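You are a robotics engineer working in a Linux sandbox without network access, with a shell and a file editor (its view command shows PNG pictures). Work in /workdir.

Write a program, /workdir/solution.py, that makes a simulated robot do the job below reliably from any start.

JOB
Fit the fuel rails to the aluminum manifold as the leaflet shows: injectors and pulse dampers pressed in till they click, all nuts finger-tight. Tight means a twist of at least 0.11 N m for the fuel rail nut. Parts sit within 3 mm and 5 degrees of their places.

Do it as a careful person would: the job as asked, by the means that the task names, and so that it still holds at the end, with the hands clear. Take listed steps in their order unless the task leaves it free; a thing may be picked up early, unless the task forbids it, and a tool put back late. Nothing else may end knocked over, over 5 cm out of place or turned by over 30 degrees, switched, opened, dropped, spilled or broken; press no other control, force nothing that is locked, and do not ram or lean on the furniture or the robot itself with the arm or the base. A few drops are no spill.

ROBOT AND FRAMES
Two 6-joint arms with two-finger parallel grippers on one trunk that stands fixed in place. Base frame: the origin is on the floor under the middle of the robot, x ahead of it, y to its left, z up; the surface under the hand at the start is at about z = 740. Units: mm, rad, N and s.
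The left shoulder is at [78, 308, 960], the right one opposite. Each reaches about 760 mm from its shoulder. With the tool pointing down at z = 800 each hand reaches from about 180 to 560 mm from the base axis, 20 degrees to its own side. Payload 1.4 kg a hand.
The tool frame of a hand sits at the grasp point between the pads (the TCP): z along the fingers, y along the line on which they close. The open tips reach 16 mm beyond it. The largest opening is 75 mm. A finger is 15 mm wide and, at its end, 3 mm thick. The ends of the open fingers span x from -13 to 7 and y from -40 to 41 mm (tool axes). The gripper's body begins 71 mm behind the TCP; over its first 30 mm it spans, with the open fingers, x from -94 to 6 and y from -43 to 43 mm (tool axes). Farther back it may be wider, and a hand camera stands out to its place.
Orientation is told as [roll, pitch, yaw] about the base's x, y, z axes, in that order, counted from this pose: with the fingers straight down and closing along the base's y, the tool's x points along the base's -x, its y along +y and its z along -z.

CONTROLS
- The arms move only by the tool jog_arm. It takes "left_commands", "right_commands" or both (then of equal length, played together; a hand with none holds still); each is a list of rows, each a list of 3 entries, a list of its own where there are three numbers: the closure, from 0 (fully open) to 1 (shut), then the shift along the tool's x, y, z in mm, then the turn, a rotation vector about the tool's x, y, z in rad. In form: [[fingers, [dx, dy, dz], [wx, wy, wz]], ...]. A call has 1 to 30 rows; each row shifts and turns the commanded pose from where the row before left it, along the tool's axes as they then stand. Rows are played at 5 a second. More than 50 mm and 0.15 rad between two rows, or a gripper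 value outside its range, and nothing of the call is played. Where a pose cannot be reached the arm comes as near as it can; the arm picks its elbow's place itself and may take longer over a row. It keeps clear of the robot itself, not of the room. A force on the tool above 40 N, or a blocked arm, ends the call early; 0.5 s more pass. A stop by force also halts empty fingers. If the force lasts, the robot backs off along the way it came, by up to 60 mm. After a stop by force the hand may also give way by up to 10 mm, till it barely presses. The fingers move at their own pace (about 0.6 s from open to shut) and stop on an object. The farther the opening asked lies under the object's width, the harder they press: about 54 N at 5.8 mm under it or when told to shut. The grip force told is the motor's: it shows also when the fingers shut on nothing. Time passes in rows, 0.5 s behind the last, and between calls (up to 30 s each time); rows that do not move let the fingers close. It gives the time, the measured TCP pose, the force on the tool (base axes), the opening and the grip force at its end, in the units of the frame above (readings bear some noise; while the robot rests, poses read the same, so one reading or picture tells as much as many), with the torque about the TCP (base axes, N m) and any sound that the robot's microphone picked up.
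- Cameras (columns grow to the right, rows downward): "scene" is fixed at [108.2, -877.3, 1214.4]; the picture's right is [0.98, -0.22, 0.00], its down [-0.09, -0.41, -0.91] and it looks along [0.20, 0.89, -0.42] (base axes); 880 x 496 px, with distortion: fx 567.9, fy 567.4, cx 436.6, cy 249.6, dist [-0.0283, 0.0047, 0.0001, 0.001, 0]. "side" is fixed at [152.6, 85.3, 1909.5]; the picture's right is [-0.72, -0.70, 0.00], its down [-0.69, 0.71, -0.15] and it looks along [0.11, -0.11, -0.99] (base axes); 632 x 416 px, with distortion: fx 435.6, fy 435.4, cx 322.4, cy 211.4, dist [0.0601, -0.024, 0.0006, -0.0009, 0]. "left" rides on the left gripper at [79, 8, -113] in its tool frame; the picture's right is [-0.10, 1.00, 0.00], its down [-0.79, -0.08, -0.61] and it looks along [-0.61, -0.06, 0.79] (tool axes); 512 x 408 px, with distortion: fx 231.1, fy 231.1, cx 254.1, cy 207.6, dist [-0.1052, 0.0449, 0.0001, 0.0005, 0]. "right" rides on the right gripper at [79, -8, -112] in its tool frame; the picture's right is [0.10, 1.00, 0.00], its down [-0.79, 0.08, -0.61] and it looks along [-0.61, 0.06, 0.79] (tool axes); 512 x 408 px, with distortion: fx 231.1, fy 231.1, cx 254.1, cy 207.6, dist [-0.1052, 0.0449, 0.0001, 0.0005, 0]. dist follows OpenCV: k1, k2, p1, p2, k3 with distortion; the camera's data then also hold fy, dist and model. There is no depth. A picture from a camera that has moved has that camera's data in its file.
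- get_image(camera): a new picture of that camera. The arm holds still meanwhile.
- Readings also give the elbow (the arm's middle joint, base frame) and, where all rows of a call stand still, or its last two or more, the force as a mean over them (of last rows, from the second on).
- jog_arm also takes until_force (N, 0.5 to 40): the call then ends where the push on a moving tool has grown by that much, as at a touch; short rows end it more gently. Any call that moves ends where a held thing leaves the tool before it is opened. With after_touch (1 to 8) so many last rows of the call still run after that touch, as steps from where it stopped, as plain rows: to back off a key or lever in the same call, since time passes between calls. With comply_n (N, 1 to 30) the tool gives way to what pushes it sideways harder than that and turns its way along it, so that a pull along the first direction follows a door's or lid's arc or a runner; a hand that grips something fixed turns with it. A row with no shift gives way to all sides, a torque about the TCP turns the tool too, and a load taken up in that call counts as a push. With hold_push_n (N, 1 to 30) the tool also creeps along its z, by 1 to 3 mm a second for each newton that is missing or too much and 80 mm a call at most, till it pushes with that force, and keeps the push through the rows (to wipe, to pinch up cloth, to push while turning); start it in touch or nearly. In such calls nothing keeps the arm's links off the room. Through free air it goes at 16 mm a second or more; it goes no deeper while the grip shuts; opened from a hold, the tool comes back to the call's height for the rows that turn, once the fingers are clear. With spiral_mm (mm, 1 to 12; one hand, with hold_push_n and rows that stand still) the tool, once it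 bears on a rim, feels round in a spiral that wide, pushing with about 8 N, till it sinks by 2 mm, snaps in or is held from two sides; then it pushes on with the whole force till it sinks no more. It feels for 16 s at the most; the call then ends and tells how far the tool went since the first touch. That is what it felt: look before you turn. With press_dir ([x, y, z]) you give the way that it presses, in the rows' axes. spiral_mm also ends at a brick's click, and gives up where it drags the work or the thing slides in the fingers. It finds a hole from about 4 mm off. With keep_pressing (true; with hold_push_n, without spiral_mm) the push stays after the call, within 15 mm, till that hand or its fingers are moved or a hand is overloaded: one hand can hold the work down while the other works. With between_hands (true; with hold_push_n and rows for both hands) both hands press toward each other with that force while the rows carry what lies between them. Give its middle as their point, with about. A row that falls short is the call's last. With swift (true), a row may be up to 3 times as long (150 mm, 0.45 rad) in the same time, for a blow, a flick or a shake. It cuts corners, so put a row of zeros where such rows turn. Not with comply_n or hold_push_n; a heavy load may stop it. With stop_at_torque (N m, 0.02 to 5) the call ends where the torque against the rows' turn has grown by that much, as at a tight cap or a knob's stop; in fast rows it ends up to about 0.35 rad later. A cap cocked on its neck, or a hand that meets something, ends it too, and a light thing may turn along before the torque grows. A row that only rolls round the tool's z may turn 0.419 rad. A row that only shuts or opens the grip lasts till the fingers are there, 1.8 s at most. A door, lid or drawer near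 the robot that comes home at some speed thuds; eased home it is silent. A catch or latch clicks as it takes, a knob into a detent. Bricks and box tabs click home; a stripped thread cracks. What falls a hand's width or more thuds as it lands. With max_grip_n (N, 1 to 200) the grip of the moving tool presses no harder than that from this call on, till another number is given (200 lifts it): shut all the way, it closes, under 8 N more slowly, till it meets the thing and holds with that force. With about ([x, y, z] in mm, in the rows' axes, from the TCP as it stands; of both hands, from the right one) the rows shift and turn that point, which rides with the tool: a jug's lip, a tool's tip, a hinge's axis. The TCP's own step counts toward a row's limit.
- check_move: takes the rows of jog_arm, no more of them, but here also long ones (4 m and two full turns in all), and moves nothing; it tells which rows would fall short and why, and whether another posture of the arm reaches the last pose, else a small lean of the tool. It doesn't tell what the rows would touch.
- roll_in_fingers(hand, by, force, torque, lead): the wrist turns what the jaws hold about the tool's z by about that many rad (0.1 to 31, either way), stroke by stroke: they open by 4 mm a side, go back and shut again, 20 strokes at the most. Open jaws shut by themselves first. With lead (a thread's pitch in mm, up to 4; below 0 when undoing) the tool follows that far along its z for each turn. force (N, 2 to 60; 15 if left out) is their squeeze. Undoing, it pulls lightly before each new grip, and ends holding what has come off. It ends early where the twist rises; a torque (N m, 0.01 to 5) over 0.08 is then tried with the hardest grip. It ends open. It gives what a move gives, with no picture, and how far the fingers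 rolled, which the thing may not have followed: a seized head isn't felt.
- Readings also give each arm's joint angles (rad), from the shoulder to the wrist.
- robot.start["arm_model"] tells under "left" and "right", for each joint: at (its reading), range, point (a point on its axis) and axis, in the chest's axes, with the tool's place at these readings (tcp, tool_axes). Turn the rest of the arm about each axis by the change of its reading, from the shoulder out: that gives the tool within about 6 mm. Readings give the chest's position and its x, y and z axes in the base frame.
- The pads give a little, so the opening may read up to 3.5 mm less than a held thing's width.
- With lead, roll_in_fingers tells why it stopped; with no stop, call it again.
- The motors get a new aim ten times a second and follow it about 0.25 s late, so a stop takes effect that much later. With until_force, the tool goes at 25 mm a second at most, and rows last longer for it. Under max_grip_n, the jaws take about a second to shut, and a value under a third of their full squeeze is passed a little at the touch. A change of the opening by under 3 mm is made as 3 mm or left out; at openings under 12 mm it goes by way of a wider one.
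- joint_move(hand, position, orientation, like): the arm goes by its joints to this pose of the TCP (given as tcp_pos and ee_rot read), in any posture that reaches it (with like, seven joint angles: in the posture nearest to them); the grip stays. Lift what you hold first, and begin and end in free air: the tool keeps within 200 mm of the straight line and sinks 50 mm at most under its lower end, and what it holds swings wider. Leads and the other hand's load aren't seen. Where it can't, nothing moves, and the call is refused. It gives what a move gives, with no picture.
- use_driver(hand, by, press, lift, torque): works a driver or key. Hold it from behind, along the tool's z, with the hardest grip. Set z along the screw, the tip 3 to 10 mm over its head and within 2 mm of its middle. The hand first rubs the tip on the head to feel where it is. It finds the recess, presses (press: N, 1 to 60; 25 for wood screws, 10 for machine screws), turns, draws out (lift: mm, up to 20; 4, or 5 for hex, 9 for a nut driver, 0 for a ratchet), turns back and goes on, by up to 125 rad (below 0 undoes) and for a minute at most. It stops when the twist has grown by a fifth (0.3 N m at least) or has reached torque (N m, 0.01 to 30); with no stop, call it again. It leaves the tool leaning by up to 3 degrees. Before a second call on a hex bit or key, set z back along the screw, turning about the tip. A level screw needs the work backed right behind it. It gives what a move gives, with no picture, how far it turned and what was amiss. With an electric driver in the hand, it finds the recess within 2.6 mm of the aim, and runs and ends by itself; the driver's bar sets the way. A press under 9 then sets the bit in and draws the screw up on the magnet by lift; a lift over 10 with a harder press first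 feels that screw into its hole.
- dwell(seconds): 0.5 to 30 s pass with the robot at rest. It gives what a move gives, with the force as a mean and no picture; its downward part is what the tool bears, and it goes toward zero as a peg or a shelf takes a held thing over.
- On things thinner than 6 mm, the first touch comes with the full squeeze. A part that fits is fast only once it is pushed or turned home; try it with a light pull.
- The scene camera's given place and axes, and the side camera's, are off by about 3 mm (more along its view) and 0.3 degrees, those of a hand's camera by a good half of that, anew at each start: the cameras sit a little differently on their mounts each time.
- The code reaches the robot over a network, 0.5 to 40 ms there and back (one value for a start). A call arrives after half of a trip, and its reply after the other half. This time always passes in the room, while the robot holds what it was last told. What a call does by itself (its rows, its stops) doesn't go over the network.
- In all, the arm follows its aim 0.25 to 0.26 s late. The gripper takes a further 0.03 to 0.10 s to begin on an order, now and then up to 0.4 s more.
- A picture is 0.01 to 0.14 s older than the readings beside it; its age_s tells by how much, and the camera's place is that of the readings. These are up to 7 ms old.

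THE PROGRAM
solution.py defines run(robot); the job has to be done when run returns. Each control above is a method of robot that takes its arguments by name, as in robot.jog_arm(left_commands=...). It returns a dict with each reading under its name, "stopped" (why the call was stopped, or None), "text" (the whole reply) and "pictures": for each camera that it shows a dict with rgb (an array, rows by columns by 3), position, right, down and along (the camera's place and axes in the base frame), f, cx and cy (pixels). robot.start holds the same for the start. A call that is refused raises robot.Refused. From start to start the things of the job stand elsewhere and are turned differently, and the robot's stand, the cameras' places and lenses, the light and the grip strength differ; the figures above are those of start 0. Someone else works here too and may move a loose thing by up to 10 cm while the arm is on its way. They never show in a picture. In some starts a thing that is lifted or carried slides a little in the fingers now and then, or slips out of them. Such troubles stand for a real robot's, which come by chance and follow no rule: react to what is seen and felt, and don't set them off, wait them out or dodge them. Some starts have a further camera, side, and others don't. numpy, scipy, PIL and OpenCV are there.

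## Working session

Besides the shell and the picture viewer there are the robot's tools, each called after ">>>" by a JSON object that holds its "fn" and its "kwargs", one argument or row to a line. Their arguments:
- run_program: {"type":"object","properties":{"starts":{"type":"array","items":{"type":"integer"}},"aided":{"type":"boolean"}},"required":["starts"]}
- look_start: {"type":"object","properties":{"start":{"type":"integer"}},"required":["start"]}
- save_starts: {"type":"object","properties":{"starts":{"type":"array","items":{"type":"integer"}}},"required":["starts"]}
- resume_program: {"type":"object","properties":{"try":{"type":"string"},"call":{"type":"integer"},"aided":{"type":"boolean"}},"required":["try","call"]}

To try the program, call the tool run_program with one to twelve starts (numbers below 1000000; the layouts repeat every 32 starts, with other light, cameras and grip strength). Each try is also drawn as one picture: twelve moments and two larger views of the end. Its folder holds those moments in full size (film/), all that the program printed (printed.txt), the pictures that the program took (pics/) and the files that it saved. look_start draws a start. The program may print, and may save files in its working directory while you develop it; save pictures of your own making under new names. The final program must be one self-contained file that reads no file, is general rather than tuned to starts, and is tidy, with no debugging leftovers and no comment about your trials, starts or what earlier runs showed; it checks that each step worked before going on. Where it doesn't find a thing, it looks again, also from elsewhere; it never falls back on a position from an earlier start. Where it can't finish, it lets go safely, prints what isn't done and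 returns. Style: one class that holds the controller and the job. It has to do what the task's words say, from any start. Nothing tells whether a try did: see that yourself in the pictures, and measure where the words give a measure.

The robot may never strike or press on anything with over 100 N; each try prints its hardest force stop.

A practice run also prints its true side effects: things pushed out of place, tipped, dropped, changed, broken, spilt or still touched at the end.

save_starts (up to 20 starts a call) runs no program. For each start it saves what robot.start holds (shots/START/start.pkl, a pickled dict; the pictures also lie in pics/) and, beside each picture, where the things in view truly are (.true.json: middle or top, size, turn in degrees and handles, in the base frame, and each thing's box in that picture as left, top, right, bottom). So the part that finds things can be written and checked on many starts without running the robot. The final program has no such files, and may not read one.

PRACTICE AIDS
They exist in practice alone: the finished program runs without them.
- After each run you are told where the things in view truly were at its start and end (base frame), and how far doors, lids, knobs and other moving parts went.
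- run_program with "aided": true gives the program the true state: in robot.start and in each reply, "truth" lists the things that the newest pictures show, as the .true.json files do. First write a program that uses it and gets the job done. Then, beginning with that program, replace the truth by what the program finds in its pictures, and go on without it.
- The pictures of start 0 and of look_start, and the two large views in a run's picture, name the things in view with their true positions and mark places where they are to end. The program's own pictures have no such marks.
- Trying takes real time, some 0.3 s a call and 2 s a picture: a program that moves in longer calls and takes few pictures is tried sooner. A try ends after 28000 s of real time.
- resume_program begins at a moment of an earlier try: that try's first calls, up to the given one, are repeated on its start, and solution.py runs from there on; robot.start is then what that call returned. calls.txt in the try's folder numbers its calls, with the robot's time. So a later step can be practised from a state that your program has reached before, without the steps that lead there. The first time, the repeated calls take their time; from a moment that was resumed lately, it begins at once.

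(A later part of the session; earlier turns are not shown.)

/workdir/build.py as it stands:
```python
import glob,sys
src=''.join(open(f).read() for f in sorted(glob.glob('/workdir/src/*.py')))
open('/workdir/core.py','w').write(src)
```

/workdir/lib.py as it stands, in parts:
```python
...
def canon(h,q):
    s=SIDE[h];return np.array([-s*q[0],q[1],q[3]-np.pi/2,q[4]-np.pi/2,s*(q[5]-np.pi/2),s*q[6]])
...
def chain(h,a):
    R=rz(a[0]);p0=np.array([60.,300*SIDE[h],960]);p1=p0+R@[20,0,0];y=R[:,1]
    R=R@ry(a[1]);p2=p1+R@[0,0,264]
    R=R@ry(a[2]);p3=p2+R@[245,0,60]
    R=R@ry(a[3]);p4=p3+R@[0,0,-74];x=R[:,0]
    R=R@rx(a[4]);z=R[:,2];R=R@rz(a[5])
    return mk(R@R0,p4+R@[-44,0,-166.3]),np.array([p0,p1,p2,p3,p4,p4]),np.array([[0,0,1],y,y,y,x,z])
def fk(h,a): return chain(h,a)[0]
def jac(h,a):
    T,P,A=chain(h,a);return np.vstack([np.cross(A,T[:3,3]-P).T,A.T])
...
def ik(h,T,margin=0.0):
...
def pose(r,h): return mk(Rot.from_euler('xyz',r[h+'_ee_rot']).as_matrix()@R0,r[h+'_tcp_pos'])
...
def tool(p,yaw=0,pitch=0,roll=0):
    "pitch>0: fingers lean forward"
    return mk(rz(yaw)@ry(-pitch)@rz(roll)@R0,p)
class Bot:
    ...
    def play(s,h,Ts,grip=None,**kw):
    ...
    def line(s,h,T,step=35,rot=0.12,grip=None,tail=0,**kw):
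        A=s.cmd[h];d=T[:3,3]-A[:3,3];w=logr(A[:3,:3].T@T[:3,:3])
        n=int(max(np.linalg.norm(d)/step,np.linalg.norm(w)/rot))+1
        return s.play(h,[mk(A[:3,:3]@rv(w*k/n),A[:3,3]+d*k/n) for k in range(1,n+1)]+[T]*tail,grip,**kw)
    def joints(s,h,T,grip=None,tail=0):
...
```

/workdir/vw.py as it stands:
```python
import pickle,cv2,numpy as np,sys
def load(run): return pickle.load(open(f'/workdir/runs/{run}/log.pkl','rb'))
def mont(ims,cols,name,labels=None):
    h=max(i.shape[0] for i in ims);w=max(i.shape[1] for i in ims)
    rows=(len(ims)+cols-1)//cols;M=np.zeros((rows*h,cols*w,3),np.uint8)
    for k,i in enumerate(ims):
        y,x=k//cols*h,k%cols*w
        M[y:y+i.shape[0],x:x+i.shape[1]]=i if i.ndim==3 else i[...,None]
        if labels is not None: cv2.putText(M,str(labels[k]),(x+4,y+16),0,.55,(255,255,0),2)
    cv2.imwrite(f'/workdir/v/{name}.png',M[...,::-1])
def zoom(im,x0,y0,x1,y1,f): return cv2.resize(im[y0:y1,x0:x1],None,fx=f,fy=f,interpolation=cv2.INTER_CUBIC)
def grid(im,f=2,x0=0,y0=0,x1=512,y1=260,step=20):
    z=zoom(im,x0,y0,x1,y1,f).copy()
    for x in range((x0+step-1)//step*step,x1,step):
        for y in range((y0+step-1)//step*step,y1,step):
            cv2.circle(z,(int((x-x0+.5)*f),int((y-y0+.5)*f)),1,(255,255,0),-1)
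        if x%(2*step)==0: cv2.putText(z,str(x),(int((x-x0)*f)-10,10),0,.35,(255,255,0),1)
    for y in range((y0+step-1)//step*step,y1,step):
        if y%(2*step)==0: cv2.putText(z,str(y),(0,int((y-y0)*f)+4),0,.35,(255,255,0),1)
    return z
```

View /workdir/v/a.png

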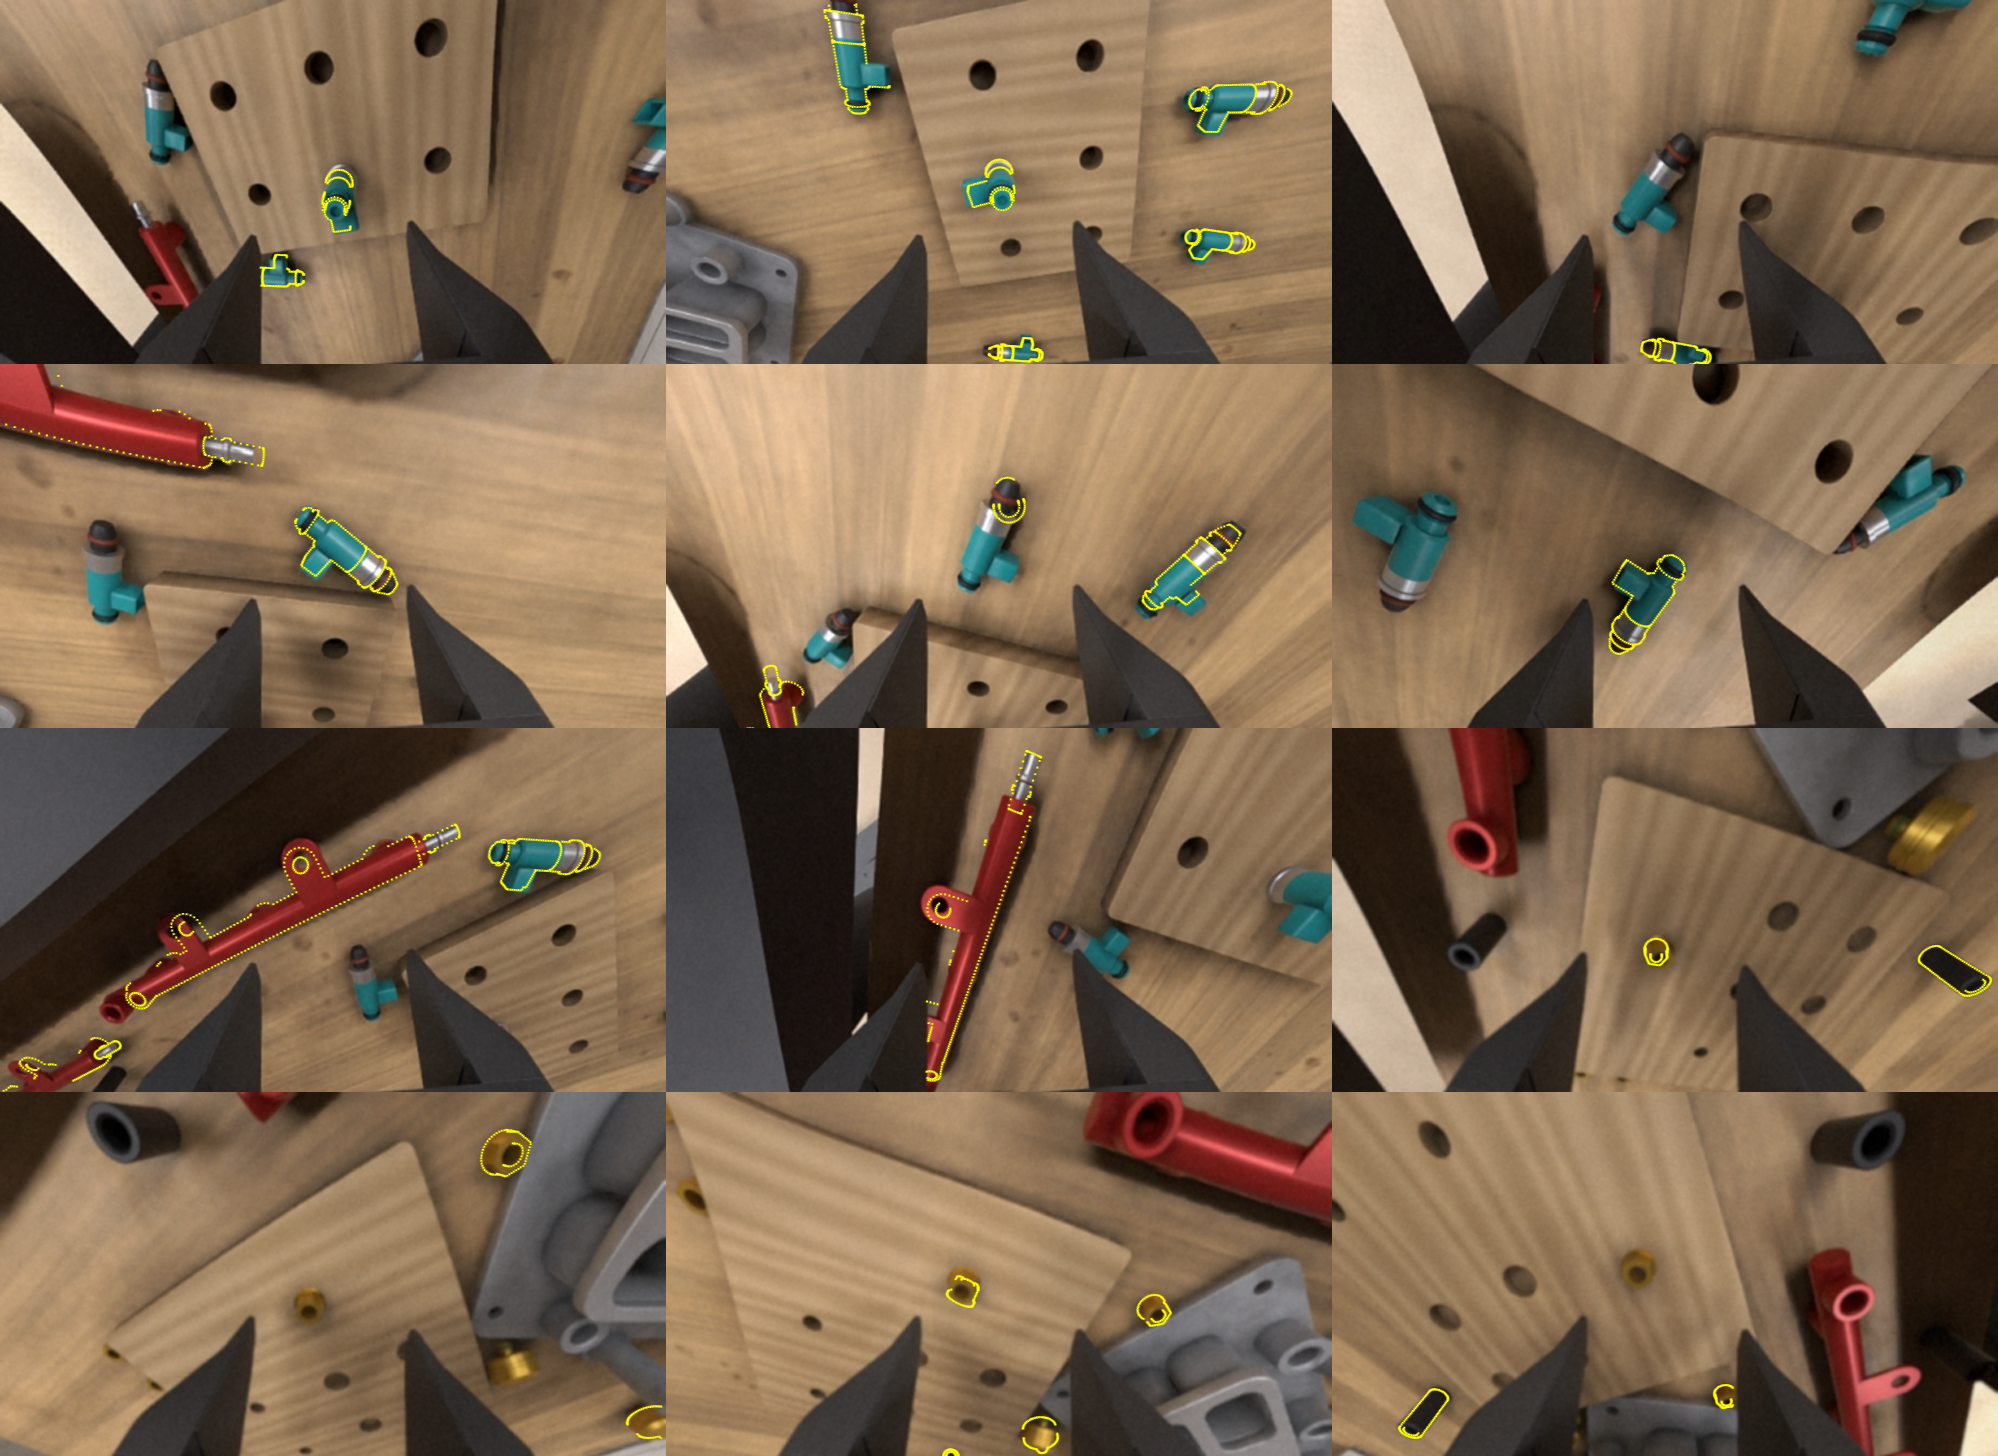

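```bash
cd /workdir; export OMP_NUM_THREADS=1; cat cal2.py | head -40; cat > t2.py <<'E'
from dev import *
import lib
L=load('007_start0')
print({k:v for k,v in L[5]['r'].items() if k!='text'});print(L[5]['r']['text'])
def grav(h,a):
    T,P,A=lib.chain(h,a);c=[(P[1]+P[2])/2,(P[2]+P[3])/2,(P[3]+P[4])/2,P[4]+T[:3,2]*70];m=[1.5,1.,.45,.9];first=[1,2,3,5]
    return np.array([sum(mm*np.cross(cc-P[j],-Z*9.81e-3)@A[j] for cc,mm,f in zip(c,m,first) if j<=f) for j in range(6)])
plot=np.full((800,1800,3),255,np.uint8)
for k,h in enumerate(('right','left')):
    S=[l for l in L if l['cam']==h and l['tag'][0] in 'cj'];prev=None;rows=[]
    for l in S:
        a=lib.ik(h,lib.pose(l['r'],h),-.2);c=lib.ik(h,l['cmd'][h],-.2);q=lib.canon(h,l['r'][h+'_joint angles'])
        if prev is not None and 'out of reach' not in l['r']['text']: rows.append((c-a,a-prev,grav(h,a),a-q))
        prev=a
    e,d,g,dq=map(np.array,zip(*rows));print(h,'ik-q',dq.mean(0)*1e3,dq.std(0)*1e3)
    for j in range(6):
        m=np.abs(d[:,j])>.02;s=np.sign(d[m,j]);A=np.c_[np.ones(m.sum()),g[m,j],s,s*np.abs(g[m,j])];x=np.linalg.lstsq(A,e[m,j],rcond=None)[0];print(j,x*1e3,(A@x-e[m,j]).std()*1e3)
        for ee,dd,gg in zip(e[m,j],d[m,j],g[m,j]): cv2.circle(plot,(int(j*300+150+(gg-g[:,j].mean())/(g[:,j].std()+1e-3)*50 if j else 150+dd*100),int(k*400+200-ee*4000)),3,(255,0,0) if dd>.1 else (255,170,170) if dd>0 else (0,0,255) if dd<-.1 else (170,170,255),-1)
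    plot[k*400+200]=0
mont([plot],1,'a')
E
python t2.py
```

```text
from dev import *
import lib
from scipy.optimize import least_squares
D,mount=pickle.load(open('cal7.pkl','rb'))
def grav(h,a):
    T,P,A=lib.chain(h,a)
    ms=[(1.2,(P[1]+P[2])/2,2),(1.0,(P[2]+P[3])/2,3),(.45,P[3]*.4+P[4]*.6,4),(.9,apply(T,[-40,0,-105]),6)]
    return np.array([sum(A[j]@np.cross(p-P[j],[0,0,-9.81*m]) for m,p,k in ms if k>j) for j in range(6)])/1000
for d in D:
    d['g']=grav(d['h'],d['a']);d['e']=d['c']-d['a']
    J=lib.jac(d['h'],d['a']);d['tau']=J[:3].T@np.array(d['r'][d['h']+'_force'])/1000+J[3:].T@d['r'][d['h']+'_moment']
for h in ('left','right'):
    S=[d for d in D if d['h']==h and d['tag'] not in('close',)]
    for name,use in (('offset',[0]),('+sag',[0,1]),('+sign g',[0,1,2]),('+dir',[0,1,2,3]),('+mount',[0,1,2,3,4])):
        def f(x):
            x=x.reshape(6,6)*np.array([i in use or i==5 for i in range(6)])[:,None];TM=nudged(shift(404,38,742),x[5]*[100,100,100,1,1,1])
            return np.concatenate([difference(lib.fk(h,d['a']+x[0]+x[1]*d['g']/10+x[2]*np.tanh(d['g']/.05)+x[3]*np.tanh(d['e']/.005))@nudged(mount[h],x[4]*[100,100,100,1,1,1]),TM@d['cam'])*[1,1,1,200,200,200] for d in S]+[x[:4].ravel()*10,x[4]*50,x[5]*[10,10,20,300,300,1]])
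        s=least_squares(f,np.zeros(36),loss='soft_l1');r=s.fun[:6*len(S)].reshape(-1,6)
        print(h,name,'rms',np.sqrt(np.mean(r**2,0))*[1,1,1,.286,.286,.286])
        if name in('+sag','+mount'): print((s.x.reshape(6,6)*np.array([[57.3]*6]*4+[[100]*3+[57.3]*3]*2))[use+[5]])
    E=np.array([d['e'] for d in S]);Tq=np.array([d['tau'] for d in S])
    print('cmd-err mean',np.degrees(E.mean(0)),'sd',np.degrees(E.std(0)));print('Kp',[np.polyfit(E[:,j],Tq[:,j],1).round(2).tolist() for j in range(6)],[np.corrcoef(E[:,j],Tq[:,j])[0,1].round(2) for j in range(6)])
print(np.median([d['sd'] for d in D],0)*[1,1,1,57,57,57])
pickle.dump(D,open('cal7b.pkl','wb'))
{'stopped': None, 'clock': 20.5, 'left_tcp_pos': [284.2, 423.5, 962.1], 'left_ee_rot': [0.005, 0.023, 0.011], 'left_force': [-0.1, 0.0, -0.5], 'left_moment': [0.0, 0.0, 0.04], 'left_gripper_width': 75.0, 'left_grip_force': 0.1, 'left_joint angles': [-0.424, 0.108, 0.0, 1.785, 1.265, 1.585, -0.415], 'left_elbow': [104.1, 319.9, 1221.9], 'right_tcp_pos': [491.4, 19.7, 940.6], 'right_ee_rot': [-0.218, -0.12, 2.482], 'right_force': [-4.6, -3.9, -1.1], 'right_moment': [-0.1, 0.04, -0.07], 'right_gripper_width': 75.0, 'right_grip_force': 0.1, 'right_joint angles': [0.665, 1.004, 0.0, 0.492, 1.461, 1.403, -1.789], 'right_elbow': [251.0, -149.8, 1102.0], "right joints allow a turn about the tool's z of": [0.0, -0.175], 'chest position': [-0.0, 0.0, 960.0], 'chest axes': [[1.0, 0.0, 0.0], [0.0, 1.0, 0.0], [0.0, 0.0, 1.0]]}
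clock: 20.5
left_tcp_pos: [284.2, 423.5, 962.1]
left_ee_rot: [0.005, 0.023, 0.011]
left_force: [-0.1, 0.0, -0.5]
left_moment: [0.0, 0.0, 0.04]
left_gripper_width: 75.0
left_grip_force: 0.1
left_joint angles: [-0.424, 0.108, 0.0, 1.785, 1.265, 1.585, -0.415]
left_elbow: [104.1, 319.9, 1221.9]
right_tcp_pos: [491.4, 19.7, 940.6]
right_ee_rot: [-0.218, -0.12, 2.482]
right_force: [-4.6, -3.9, -1.1]
right_moment: [-0.1, 0.04, -0.07]
right_gripper_width: 75.0
right_grip_force: 0.1
right_joint angles: [0.665, 1.004, 0.0, 0.492, 1.461, 1.403, -1.789]
right_elbow: [251.0, -149.8, 1102.0]
right joints allow a turn about the tool's z of: [0.0, -0.175]
chest position: [-0.0, 0.0, 960.0]
chest axes: [[1.0, 0.0, 0.0], [0.0, 1.0, 0.0], [0.0, 0.0, 1.0]]
right ik-q [-0.08 -0.13  0.37 -0.29  0.03 -0.24] [0.74 1.03 1.54 1.31 0.93 0.9 ]
0 [-0.28  0.    4.89  0.  ] 4.047024007009456
1 [-15.98   1.81  -6.4    3.15] 5.400046328301865
2 [-82.43  15.03  84.06 -13.41] 9.512175305695457
3 [ 0.48  3.34 16.06  6.01] 6.754205961573695
4 [  0.66 -13.5   11.39  21.07] 4.792611035692671
5 [-1.64  0.   19.99  0.  ] 4.488212763487864
left ik-q [-0.02  0.16 -0.23  0.08 -0.02  0.07] [0.7  0.82 1.02 1.19 0.86 0.93]
0 [-0.12  0.    4.71  0.  ] 2.492066834533978
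1 [-2.72  0.13  9.34  1.5 ] 3.6480343866839955
2 [-35.65   6.13 -26.85   8.92] 6.957324527510514
3 [ 0.98 -1.77 12.29  9.96] 6.456766845998954
4 [ 0.87  0.95 13.56 27.25] 3.798039755090932
5 [ 0.27  0.   20.2   0.  ] 5.050852204523206
```

View /workdir/v/a.png

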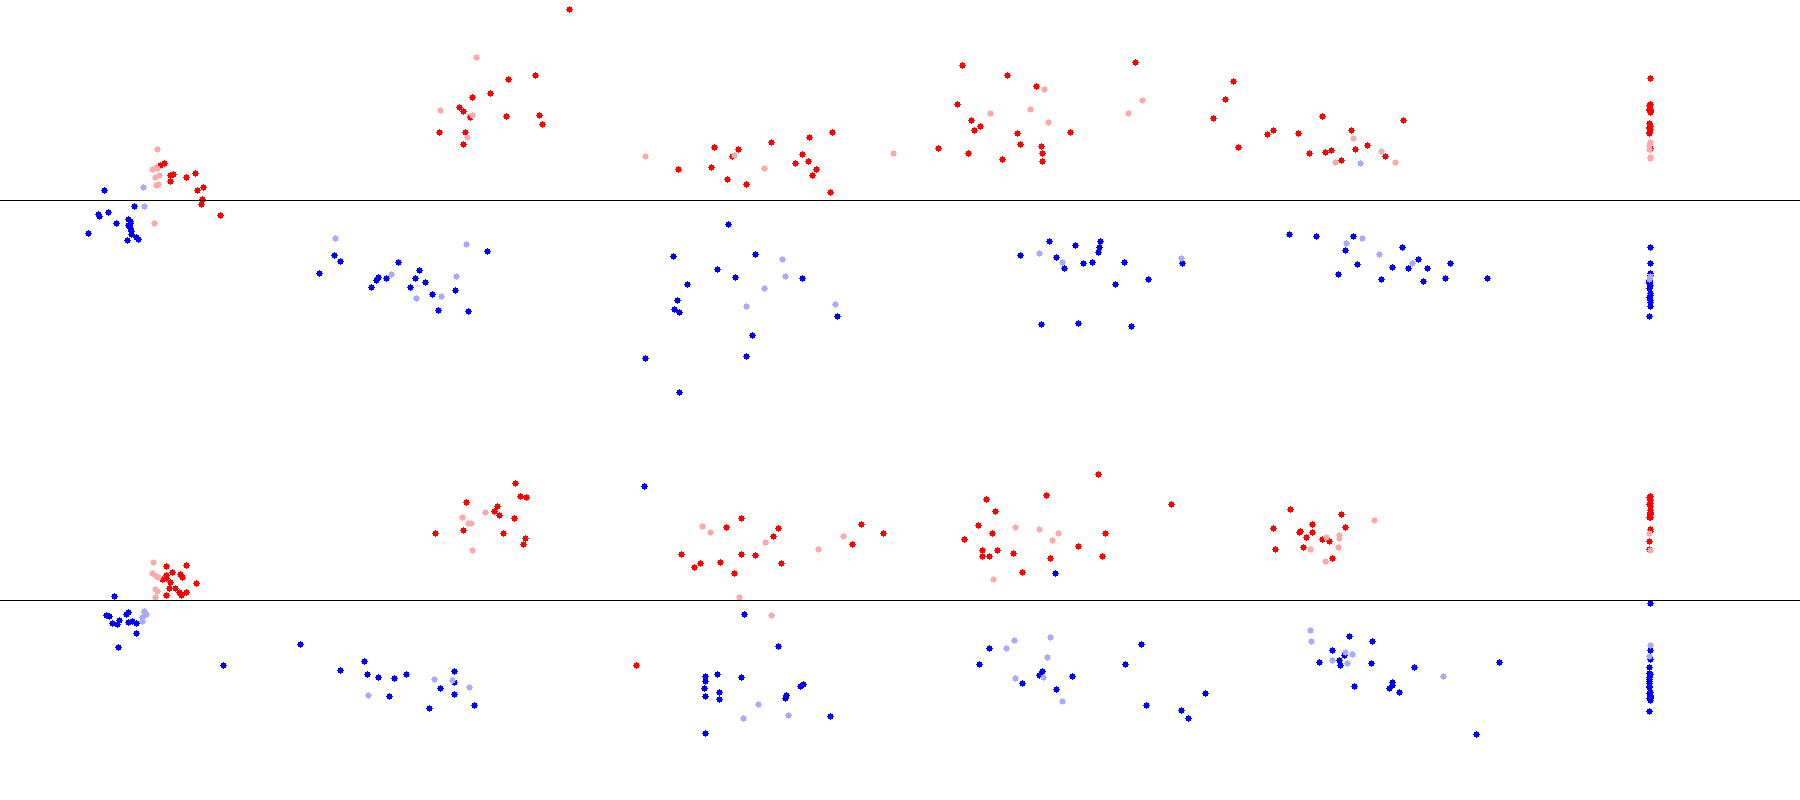

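```bash
cd /workdir; cat > solution.py <<'E'
import sys; sys.path.insert(0,'/workdir')
from lib import *
def run(robot):
    sys.stdout=open('out.txt','w')
    b=Bot(robot);h='right';log=[]
    def rec(tag):
        a=ik(h,b.T(h),-.2);c=ik(h,b.cmd[h],-.2);log.append((tag,b.r['clock'],a,c,b.r[h+'_force'],b.r[h+'_moment'],b.T(h)))
        print(tag,b.r['clock'],'a',(a-a0)*1e3,'c-a',(c-a)*1e3,'F',b.r[h+'_force'],b.r[h+'_moment'],b.r[h+'_tcp_pos'])
    T=tool([420,-480,900],-.4,.5);a0=ik(h,T);b.joints(h,T,grip=1)
    rec('arrive')
    for i in range(3): b.r=robot.dwell(seconds=.5);rec('dwell')
    b.play(h,[fk(h,a0+.02*k) for k in range(1,6)]);rec('ramp')
    for i in range(3): b.r=robot.dwell(seconds=.5);rec('dwell')
    for k in range(1,16): b.play(h,[fk(h,a0+.1-.004*k)]);rec('back')
    for i in range(2): b.r=robot.dwell(seconds=1);rec('dwell')
    for k in range(1,8): b.play(h,[fk(h,a0+.04-.001*k)]);rec('fine')
    b.play(h,[fk(h,a0+.033+.04)]);rec('jump')
    for i in range(2): b.r=robot.dwell(seconds=.5);rec('dwell')
    for pitch in (.0,.7):
        b.line(h,tool([420,-480,800],-.4,pitch));a0=ik(h,b.cmd[h])
        for z in [*range(770,700,-5),*range(700,775,10)]:
            b.line(h,tool([420,-480,z],-.4,pitch),step=10,tail=1);rec(f'z{z}')
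            if b.r['stopped']: break
    pickle.dump(log,open('log.pkl','wb'))
E
```

```text
(no output)
```

>>> {"fn": "run_program", "kwargs": {
  "starts": [0]
}}

```text
start 0: the program ran to its end; ended at 69 s after 71 calls; force stops 1, the hardest at 56 N; side effects: none; picture: runs/008_start0/film.png
truly, at the start (base frame, mm): rail spacer middle [225.0, -273.0, 758.0], turned 24.0 degrees; rail spacer middle [182.0, -139.0, 758.0], turned -68.0 degrees; rail spacer middle [273.0, -24.0, 758.0], turned 93.0 degrees; rail spacer middle [511.0, -248.0, 758.0], turned 125.0 degrees; fuel rail middle [210.0, 196.0, 761.0], turned -94.0 degrees; fuel rail middle [230.0, -103.0, 761.0], turned -90.0 degrees; fuel injector middle [480.0, 485.0, 749.0], turned -16.0 degrees; fuel injector middle [571.0, 298.0, 749.0], turned 160.0 degrees; fuel injector middle [303.0, 241.0, 749.0], turned 75.0 degrees; fuel injector middle [385.0, 305.0, 780.0], turned -90.0 degrees; fuel injector middle [278.0, 370.0, 749.0], turned -32.0 degrees; fuel injector middle [370.0, 472.0, 749.0], turned -8.0 degrees; fuel rail nut middle [280.0, -394.0, 745.0], turned -89.0 degrees; fuel rail nut middle [319.0, -246.0, 761.0], turned -76.0 degrees; fuel rail nut middle [314.0, -395.0, 745.0], turned -66.0 degrees; fuel rail nut middle [337.0, -125.0, 745.0], turned -96.0 degrees
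truly, at the end (base frame, mm): rail spacer middle [225.0, -273.0, 758.0], turned 24.0 degrees; rail spacer middle [182.0, -139.0, 758.0], turned -68.0 degrees; rail spacer middle [273.0, -24.0, 758.0], turned 93.0 degrees; rail spacer middle [511.0, -248.0, 758.0], turned 125.0 degrees; fuel rail middle [210.0, 196.0, 761.0], turned -94.0 degrees; fuel rail middle [230.0, -103.0, 761.0], turned -90.0 degrees; fuel injector middle [480.0, 485.0, 749.0], turned -16.0 degrees; fuel injector middle [571.0, 298.0, 749.0], turned 160.0 degrees; fuel injector middle [303.0, 241.0, 749.0], turned 75.0 degrees; fuel injector middle [385.0, 305.0, 780.0], turned -90.0 degrees; fuel injector middle [278.0, 370.0, 749.0], turned -32.0 degrees; fuel injector middle [370.0, 472.0, 749.0], turned -8.0 degrees; fuel rail nut middle [280.0, -394.0, 745.0], turned -89.0 degrees; fuel rail nut middle [319.0, -246.0, 761.0], turned -76.0 degrees; fuel rail nut middle [314.0, -395.0, 745.0], turned -66.0 degrees; fuel rail nut middle [337.0, -125.0, 745.0], turned -96.0 degrees
```

```bash
cd /workdir; cat runs/008_start0/out.txt | sed 's/  */ /g'
```

```text
arrive 2.2 a [ 6.62 -12.09 -25.03 51.4 -14.53 -17.76] c-a [ -6.62 12.09 25.03 -51.4 14.53 17.76] F [-0.4, -0.3, 2.6] [0.07, 0.06, -0.07] [417.3, -477.5, 908.6]
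dwell 3.2 a [ 2.13 -12.99 -21.85 24.38 -7.82 -8.32] c-a [ -2.13 12.99 21.85 -24.38 7.82 8.32] F [0.6, 1.0, 2.1] [0.02, 0.03, -0.07] [421.6, -480.9, 910.0]
dwell 4.2 a [ 2.13 -12.87 -21.58 23.99 -7.82 -8.32] c-a [ -2.13 12.87 21.58 -23.99 7.82 8.32] F [0.0, 0.6, 2.1] [0.04, 0.06, -0.07] [421.6, -480.9, 909.9]
dwell 5.3 a [ 2.25 -13.14 -20.41 23.09 -7.88 -8.43] c-a [ -2.25 13.14 20.41 -23.09 7.88 8.43] F [-0.4, -0.3, 2.2] [0.03, 0.08, -0.06] [421.5, -480.8, 909.7]
ramp 6.8 a [95.06 84.92 84.51 88.54 82.14 80.78] c-a [ 4.94 15.08 15.49 11.46 17.86 19.22] F [0.1, -0.4, 2.0] [-0.12, -0.02, -0.1] [385.7, -414.5, 843.0]
dwell 7.8 a [94.98 85.68 85.71 90.36 88.94 89.83] c-a [ 5.02 14.32 14.29 9.64 11.06 10.17] F [0.4, -0.4, 2.2] [-0.03, -0.02, -0.11] [385.1, -413.5, 842.5]
dwell 8.8 a [95.3 86.98 84.2 92.52 88.57 89.59] c-a [ 4.7 13.02 15.8 7.48 11.43 10.41] F [-0.6, 0.1, 1.8] [-0.05, -0.05, -0.07] [385.0, -413.4, 842.4]
dwell 9.9 a [95.35 86.42 85.44 91.83 88.55 89.54] c-a [ 4.65 13.58 14.56 8.17 11.45 10.46] F [0.2, -1.0, 2.0] [0.0, -0.05, -0.07] [384.8, -413.3, 842.3]
back 10.6 a [94.44 86.5 85.32 91.98 88.77 90.43] c-a [ 1.56 9.5 10.68 4.02 7.23 5.57] F [-2.1, 0.6, 1.0] [-0.03, -0.02, -0.04] [384.7, -413.6, 842.3]
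back 11.3 a [91.3 85.91 85.25 92.54 88.57 89.59] c-a [ 0.7 6.09 6.75 -0.54 3.43 2.41] F [-0.8, 0.5, 0.6] [-0.02, 0.03, -0.07] [384.3, -414.6, 842.5]
back 12.1 a [90.85 85.76 85.42 92.3 87.45 89.03] c-a [-2.85 2.24 2.58 -4.3 0.55 -1.03] F [-0.9, 0.6, 1.3] [0.02, 0.0, -0.03] [384.2, -414.9, 842.5]
back 12.8 a [89.82 85.4 86.54 89.45 87.52 88. ] c-a [-5.82 -1.4 -2.54 -5.45 -3.52 -4. ] F [-0.6, 1.4, -0.5] [-0.02, 0.01, 0.0] [384.4, -415.3, 842.4]
back 13.5 a [89.69 85.41 85.97 89.72 85.57 88.09] c-a [-9.69 -5.41 -5.97 -9.72 -5.57 -8.09] F [-0.6, 1.6, -1.3] [0.04, 0.02, 0.01] [384.4, -415.7, 842.5]
back 14.3 a [84.46 85.09 85.51 90.53 85.63 88.32] c-a [ -8.46 -9.09 -9.51 -14.53 -9.63 -12.32] F [-0.9, 1.9, -1.3] [0.06, 0.0, 0.06] [383.8, -417.4, 842.7]
back 15.0 a [80.91 86.35 82.4 88.37 80.55 85.73] c-a [ -8.91 -14.35 -10.4 -16.37 -8.55 -13.73] F [-0.2, 1.3, -1.2] [0.01, 0.03, 0.05] [384.5, -419.8, 843.0]
back 15.8 a [77. 84. 82.95 81.58 77. 86.24] c-a [ -9. -16. -14.95 -13.58 -9. -18.24] F [-1.6, 1.3, -2.4] [0.06, 0.04, 0.08] [385.4, -422.3, 843.7]
back 16.6 a [73.29 83.89 82.6 75.43 71.17 75.97] c-a [ -9.29 -19.89 -18.6 -11.43 -7.17 -11.97] F [0.7, 0.8, -2.5] [0.06, 0.03, 0.08] [386.2, -424.6, 843.9]
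back 17.3 a [68.24 83.01 79.48 72. 69.64 73.79] c-a [ -8.24 -23.01 -19.48 -12. -9.64 -13.79] F [0.0, 0.4, -1.9] [0.04, 0.08, 0.09] [387.4, -427.2, 845.0]
back 18.1 a [62.73 81.61 75.86 68.51 67.35 72.01] c-a [ -6.73 -25.61 -19.86 -12.51 -11.35 -16.01] F [0.1, 0.3, -2.5] [0.04, 0.03, 0.04] [388.7, -430.2, 846.4]
back 18.8 a [57.81 78.07 71.5 62.72 65.67 66.59] c-a [ -5.81 -26.07 -19.5 -10.72 -13.67 -14.59] F [0.1, 0.3, -3.5] [0.03, 0.02, 0.06] [391.1, -433.2, 848.8]
back 19.5 a [56.54 73.46 67.06 62.41 56.97 63.54] c-a [ -8.54 -25.46 -19.06 -14.41 -8.97 -15.54] F [0.5, 1.1, -2.6] [0.05, 0.01, 0.05] [392.4, -435.7, 851.4]
back 20.2 a [50.9 72.36 60.71 58.27 54.35 59.87] c-a [ -6.9 -28.36 -16.71 -14.27 -10.35 -15.87] F [0.3, 1.5, -3.9] [0.04, 0.02, 0.07] [394.6, -439.2, 853.5]
back 21.0 a [49.43 65.54 55.44 57.63 50.73 55.99] c-a [ -9.43 -25.54 -15.44 -17.63 -10.73 -15.99] F [-0.5, 0.5, -3.3] [0.05, 0.07, 0.1] [396.7, -441.2, 857.2]
dwell 22.5 a [47.73 64.57 55.78 56.37 51.86 55.63] c-a [ -7.73 -24.57 -15.78 -16.37 -11.86 -15.63] F [-0.1, 1.1, -2.6] [0.05, 0.04, 0.04] [396.8, -441.7, 857.5]
dwell 24.0 a [47.33 64.67 54.32 57.76 51.98 56.01] c-a [ -7.33 -24.67 -14.32 -17.76 -11.98 -16.01] F [-0.8, 1.1, -2.3] [0.05, 0.03, 0.06] [396.9, -441.9, 857.8]
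fine 24.8 a [47.39 64.61 53.97 57.54 48.4 51.17] c-a [ -8.39 -25.61 -14.97 -18.54 -9.4 -12.17] F [0.6, 0.4, -2.6] [0.06, 0.04, 0.07] [396.9, -442.3, 857.9]
fine 25.5 a [47.31 62.95 54.59 49.15 46.47 48.04] c-a [ -9.31 -24.95 -16.59 -11.15 -8.47 -10.04] F [1.3, 0.7, -2.4] [0.05, 0.04, 0.04] [398.6, -443.3, 858.6]
fine 26.2 a [46.06 58.91 53.97 45.57 45.11 47. ] c-a [ -9.06 -21.91 -16.97 -8.57 -8.11 -10. ] F [1.0, 0.6, -2.2] [0.01, 0.04, 0.09] [399.7, -444.5, 860.3]
fine 27.0 a [44.74 59.07 53.31 46.01 44.88 46.36] c-a [ -8.74 -23.07 -17.31 -10.01 -8.88 -10.36] F [-1.1, 0.9, -1.9] [0.05, -0.01, 0.09] [399.6, -445.0, 860.4]
fine 27.7 a [43.3 58.28 49.82 46.17 44.14 45.67] c-a [ -8.3 -23.28 -14.82 -11.17 -9.14 -10.67] F [1.1, -0.6, -3.2] [0.03, 0.04, 0.08] [400.5, -446.1, 861.6]
fine 28.4 a [43.17 56.59 50.44 43.96 42.17 44.71] c-a [ -9.17 -22.59 -16.44 -9.96 -8.17 -10.71] F [1.0, 0.3, -3.0] [0.04, 0.06, 0.04] [400.8, -446.6, 862.1]
fine 29.2 a [42.35 56.76 48.47 45.68 41.77 43.6 ] c-a [ -9.35 -23.76 -15.47 -12.68 -8.77 -10.6 ] F [0.2, 1.3, -2.0] [0.02, 0.06, 0.06] [400.9, -447.0, 862.5]
jump 29.9 a [66.63 58.66 55.19 54.11 54.27 56.32] c-a [ 6.37 14.34 17.81 18.89 18.73 16.68] F [0.2, -0.5, 1.8] [-0.06, -0.02, -0.09] [400.8, -435.5, 859.8]
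dwell 30.9 a [70.46 58.99 58.19 60.89 60.11 62.62] c-a [ 2.54 14.01 14.81 12.11 12.89 10.38] F [0.1, -0.5, 2.2] [-0.05, -0.01, -0.08] [399.1, -432.5, 858.7]
dwell 32.0 a [70.61 58.7 59.02 60.33 60.07 62.48] c-a [ 2.39 14.3 13.98 12.67 12.93 10.52] F [0.1, -1.4, 1.7] [-0.02, -0.01, -0.14] [399.0, -432.4, 858.6]
z770 34.6 a [ 6.45 33.58 25.29 -72.36 7.93 10.55] c-a [ -6.45 19.63 6.78 -12.92 -7.93 -10.55] F [-1.5, 0.5, 2.5] [0.06, 0.02, 0.06] [424.2, -478.2, 779.3]
z765 35.6 a [ 6.2 43.9 28.04 -87.45 8.03 7.8 ] c-a [ -6.2 19.01 7.91 -11.41 -8.03 -7.8 ] F [-0.9, 0.5, 1.8] [0.07, 0.06, 0.07] [424.9, -478.5, 774.2]
z760 36.5 a [ 5.17 51.57 29.16 -103.22 8.51 8.81] c-a [-5.17 21.26 10.26 -9.04 -8.51 -8.81] F [0.5, 0.3, 2.4] [0.08, 0.03, 0.08] [426.5, -479.7, 770.4]
z755 37.4 a [ 4.52 63.28 27.72 -111.49 8.39 9.47] c-a [ -4.52 19.72 14.76 -13.99 -8.39 -9.47] F [-0.5, 0.1, 2.6] [0.09, 0.04, 0.03] [426.6, -480.1, 765.8]
z750 38.4 a [ 5.01 74.51 29.98 -124.97 8.38 8.98] c-a [ -5.01 18.86 15.16 -13.53 -8.38 -8.98] F [0.2, 0.1, 2.1] [0.09, 0.03, 0.08] [426.9, -480.0, 760.5]
z745 39.3 a [ 5.14 81.98 33.74 -138.2 8.53 9.84] c-a [ -5.14 21.98 13.64 -13.14 -8.53 -9.84] F [0.2, -0.4, 4.0] [0.07, 0.04, 0.05] [427.2, -480.1, 756.4]
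z740 40.2 a [ 4.94 82.54 33.56 -138.57 8.53 10.04] c-a [ -4.94 32.22 15.67 -25.41 -8.53 -10.04] F [1.3, -0.4, 6.3] [0.08, 0.03, 0.01] [427.2, -480.2, 756.2]
z735 41.2 a [ 4.74 83.1 33.38 -138.95 8.54 10.24] c-a [ -4.74 42.67 17.29 -37.48 -8.54 -10.24] F [-0.3, 0.7, 8.2] [0.04, 0.03, 0.06] [427.2, -480.3, 756.0]
z730 42.1 a [ 4.85 83.23 34.49 -140.19 8.54 10.14] c-a [ -4.85 53.75 17.21 -48.49 -8.54 -10.14] F [-2.7, 0.5, 11.0] [0.04, 0.04, 0.11] [427.1, -480.2, 755.7]
z725 43.0 a [ 4.33 85.56 31.67 -137.73 8.35 7.66] c-a [ -4.33 62.84 20.66 -63. -8.35 -7.66] F [-2.6, 2.4, 13.3] [0.02, 0.05, 0.05] [427.0, -480.3, 755.4]
z720 44.0 a [ 4.13 86.12 31.48 -138.1 8.35 7.86] c-a [ -4.13 73.9 21.07 -74.47 -8.35 -7.86] F [-4.3, 2.1, 14.3] [0.05, 0.03, 0.07] [427.0, -480.4, 755.2]
z715 44.9 a [ 3.63 86.91 29.94 -137.34 8.36 8.36] c-a [ -3.63 84.92 22.44 -86.86 -8.36 -8.36] F [-3.3, 2.8, 16.4] [0.03, 0.05, 0.04] [427.1, -480.7, 755.2]
z710 45.8 a [ 3.57 89.67 25.81 -133.98 8.23 8.42] c-a [ -3.57 94.16 25.98 -101.64 -8.23 -8.42] F [-4.4, 3.2, 19.5] [-0.01, 0.02, 0.07] [427.2, -480.8, 755.0]
z705 46.8 a [ 3.27 89.92 26.25 -134.66 8.24 8.72] c-a [ -3.27 106.11 24.56 -112.17 -8.24 -8.72] F [-5.4, 3.4, 20.0] [-0.01, -0.02, 0.05] [427.1, -480.9, 754.8]
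z700 47.7 a [ 4.04 92.79 21.62 -129.92 8.03 7.95] c-a [ -4.04 115.61 27.8 -127.9 -8.03 -7.95] F [-5.8, 3.4, 23.1] [0.0, 0.01, 0.03] [427.2, -480.6, 754.7]
z710 48.8 a [ 4.34 92.15 21.06 -128.72 8.03 7.65] c-a [ -4.34 91.69 30.73 -106.9 -8.03 -7.65] F [-5.5, 3.2, 19.2] [-0.01, -0.02, 0.07] [427.3, -480.5, 755.1]
z720 50.0 a [ 3.95 90.85 21.78 -128.14 8.03 8.05] c-a [ -3.95 69.17 30.77 -84.43 -8.03 -8.05] F [-1.8, 1.2, 16.3] [-0.02, 0.02, 0.08] [427.1, -480.6, 755.5]
z730 51.1 a [ 4.04 90.16 20.85 -126.52 8.03 7.95] c-a [ -4.04 46.82 30.85 -62.16 -8.03 -7.95] F [-0.5, 0.0, 11.2] [-0.03, -0.05, 0.08] [427.2, -480.6, 756.0]
z740 52.2 a [ 4.24 89.2 20.91 -125.62 8.03 7.75] c-a [ -4.24 25.56 28.31 -38.36 -8.03 -7.75] F [2.4, 0.0, 8.4] [-0.04, -0.04, 0.04] [427.2, -480.5, 756.4]
z750 53.4 a [ 4.74 88.2 20.59 -124.3 8.02 7.25] c-a [ -4.74 5.17 24.55 -14.2 -8.02 -7.25] F [4.2, -1.1, 3.5] [-0.06, -0.02, 0.03] [427.3, -480.3, 756.9]
z760 54.5 a [ 5.21 88.01 19.5 -121.05 7.86 4.79] c-a [ -5.21 -15.18 19.92 8.79 -7.86 -4.79] F [4.8, -1.2, 0.5] [-0.08, -0.01, 0.08] [427.1, -479.9, 757.3]
z770 55.6 a [ 5. 87.2 19.7 -95.35 8.29 6. ] c-a [ -5. -33.99 12.36 10.08 -8.29 -6. ] F [5.8, -1.9, -2.3] [0.03, -0.06, 0.03] [421.6, -477.3, 758.7]
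z770 58.9 a [ 6.39 85.63 8.87 -104.14 -7.93 10.6 ] c-a [ -6.39 17.96 10.19 -18.5 7.93 -10.6 ] F [0.4, 0.3, 2.6] [-0.01, 0.11, 0.04] [423.7, -481.0, 777.3]
z765 59.9 a [ 4.65 103.96 9.46 -123.94 -5.73 11.87] c-a [ -4.65 17.86 11.28 -18.63 5.73 -11.87] F [0.9, 0.9, 3.2] [0.02, 0.08, 0.02] [424.0, -481.6, 772.5]
z760 60.8 a [ 4.77 120.28 13.84 -144.64 -5.81 11.78] c-a [ -4.77 20.02 8.17 -17.67 5.81 -11.78] F [0.3, 0.5, 3.3] [-0.02, 0.07, -0.03] [423.5, -481.3, 767.6]
z755 61.7 a [ 4.86 142.92 14.75 -167.27 -7.24 10.25] c-a [ -4.86 16.08 8.09 -14.58 7.24 -10.25] F [0.0, 0.2, 3.4] [0.0, 0.14, 0.03] [423.4, -481.4, 761.4]
z750 62.7 a [ 4.95 161.7 16.17 -188.46 -7.23 10.12] c-a [ -4.95 16.23 7.07 -12.71 7.23 -10.12] F [0.3, 0.0, 2.6] [0.0, 0.09, -0.01] [423.5, -481.4, 756.4]
z745 63.6 a [ 4.02 179.66 14.32 -204.54 -6.62 10.83] c-a [ -4.02 17.4 8.9 -15.73 6.62 -10.83] F [-0.3, -0.1, 4.4] [0.01, 0.09, 0.06] [423.8, -481.9, 751.9]
z740 64.5 a [ 3.54 181.22 15.42 -209.18 -6.17 11.07] c-a [ -3.54 35.15 7.34 -29.95 6.17 -11.07] F [-2.6, 2.1, 8.8] [0.0, 0.15, 0.0] [423.9, -482.1, 751.6]
z735 65.5 a [ 3.73 183.05 19.72 -219.37 -7. 10.68] c-a [ -3.73 52.8 2.16 -38.36 7. -10.68] F [-8.0, 4.0, 15.4] [0.02, 0.12, 0.0] [423.8, -482.1, 751.1]
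z730 66.4 a [ 2.09 184.78 25.42 -232.61 -3.19 13.05] c-a [ -2.09 70.71 -4.85 -43.46 3.19 -13.05] F [-10.5, 6.1, 21.6] [0.0, 0.16, 0.03] [423.7, -482.2, 750.7]
z725 67.3 a [ 1.74 187.36 26.07 -237.83 -2.81 13.19] c-a [ -1.74 87.93 -7.25 -56.29 2.81 -13.19] F [-14.3, 7.4, 28.0] [0.0, 0.14, 0.04] [423.9, -482.4, 750.2]
z720 68.3 a [ 1.5 189.93 29.33 -245.63 -2.51 13.24] c-a [ -1.5 105.28 -12.67 -66.23 2.51 -13.24] F [-18.9, 9.7, 34.0] [-0.02, 0.14, 0.0] [423.6, -482.3, 749.4]
STOP stopped in row 2 (right hand): the force on the tool passed its limit at 56 N (the readings are from after the stop); the commanded pose is now the measured one
z715 69.1 a [ 2.85 187.48 29.02 -253.48 -10.67 11.56] c-a [0. 0. 0. 0. 0. 0.] F [-2.1, 1.4, 3.1] [0.0, 0.01, 0.02] [425.3, -484.0, 751.4]
```

```bash
cd /workdir; export OMP_NUM_THREADS=1; cat > t2.py <<'E'
from lib import *
L=pickle.load(open('runs/008_start0/log.pkl','rb'))[:-1]
E=np.array([c-a for t,_,a,c,F,M,T in L]);Tq=np.array([-jac('right',a)[:3].T@F/1000-jac('right',a)[3:].T@M for t,_,a,c,F,M,T in L])
for j in range(6): 
    p=np.polyfit(E[:,j],Tq[:,j],1);print(j,p,(np.polyval(p,E[:,j])-Tq[:,j]).std())
for e,t,l in list(zip(E,Tq,L))[::3]: print(l[0],e*1e3,t)
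E
python t2.py | sed 's/  */ /g'
```

```text
0 [42.96 0.01] 0.19287100126721832
1 [63.79 0.36] 0.6934429477511908
2 [52.37 0.01] 0.43714860043530157
3 [18.82 0.22] 0.43770128730492774
4 [ 7.23 -0.05] 0.08827009664365347
5 [3.42 0.02] 0.037919075512324325
arrive [ -6.62 12.09 25.03 -51.4 14.53 17.76] [0.25 0.89 0.66 0.05 0.07 0.06]
dwell [ -2.25 13.14 20.41 -23.09 7.88 8.43] [0.24 0.75 0.55 0.04 0.11 0.03]
dwell [ 4.7 13.02 15.8 7.48 11.43 10.41] [ 0.11 0.58 0.27 -0.06 0.04 0.06]
back [ 0.7 6.09 6.75 -0.54 3.43 2.41] [-0. 0.06 -0.22 -0.24 0.01 0.08]
back [-9.69 -5.41 -5.97 -9.72 -5.57 -8.09] [-0.46 -0.59 -0.76 -0.33 -0.23 0.06]
back [ -9. -16. -14.95 -13.58 -9. -18.24] [-0.31 -1.08 -1.35 -0.58 -0.13 -0.03]
back [ -6.73 -25.61 -19.86 -12.51 -11.35 -16.01] [-0.15 -0.88 -0.67 -0.11 -0.06 -0.02]
back [ -6.9 -28.36 -16.71 -14.27 -10.35 -15.87] [-0.61 -1.41 -1.15 -0.24 -0.26 0. ]
dwell [ -7.33 -24.67 -14.32 -17.76 -11.98 -16.01] [-0.32 -0.96 -1.06 -0.41 -0.15 -0.01]
fine [ -9.06 -21.91 -16.97 -8.57 -8.11 -10. ] [-0.44 -0.74 -0.39 0.03 -0.16 -0.05]
fine [ -9.17 -22.59 -16.44 -9.96 -8.17 -10.71] [-0.29 -1.05 -0.6 -0. -0.11 -0.01]
dwell [ 2.54 14.01 14.81 12.11 12.89 10.38] [0.24 0.81 0.7 0.17 0.11 0.04]
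z765 [ -6.2 19.01 7.91 -11.41 -8.03 -7.8 ] [-0.09 0.42 -0.12 -0.4 -0.04 -0.06]
z750 [ -5.01 18.86 15.16 -13.53 -8.38 -8.98] [-0.15 0.78 0.36 -0.12 -0.1 -0.07]
z735 [ -4.74 42.67 17.29 -37.48 -8.54 -10.24] [-0.26 3.03 1.23 -0.5 -0.09 -0.03]
z720 [ -4.13 73.9 21.07 -74.47 -8.35 -7.86] [-0.06 4.53 0.77 -1.76 -0.01 -0.05]
z705 [ -3.27 106.11 24.56 -112.17 -8.24 -8.72] [-0.32 6.51 1.3 -2.3 -0.08 0. ]
z720 [ -3.95 69.17 30.77 -84.43 -8.03 -8.05] [-0.2 5.89 2.13 -1.18 0. -0.06]
z750 [ -4.74 5.17 24.55 -14.2 -8.02 -7.25] [-0.38 2.27 2.22 0.93 -0.09 -0. ]
z770 [ -6.39 17.96 10.19 -18.5 7.93 -10.6 ] [-0.22 0.95 0.69 0.27 -0.06 -0.05]
z755 [ -4.86 16.08 8.09 -14.58 7.24 -10.25] [-0.1 1.17 0.7 0.27 -0.01 -0.05]
z740 [ -3.54 35.15 7.34 -29.95 6.17 -11.07] [-0.29 2.59 0.62 0.26 -0.1 -0. ]
z725 [ -1.74 87.93 -7.25 -56.29 2.81 -13.19] [-0.12 7.33 -0.24 0.04 -0.13 -0.02]
```

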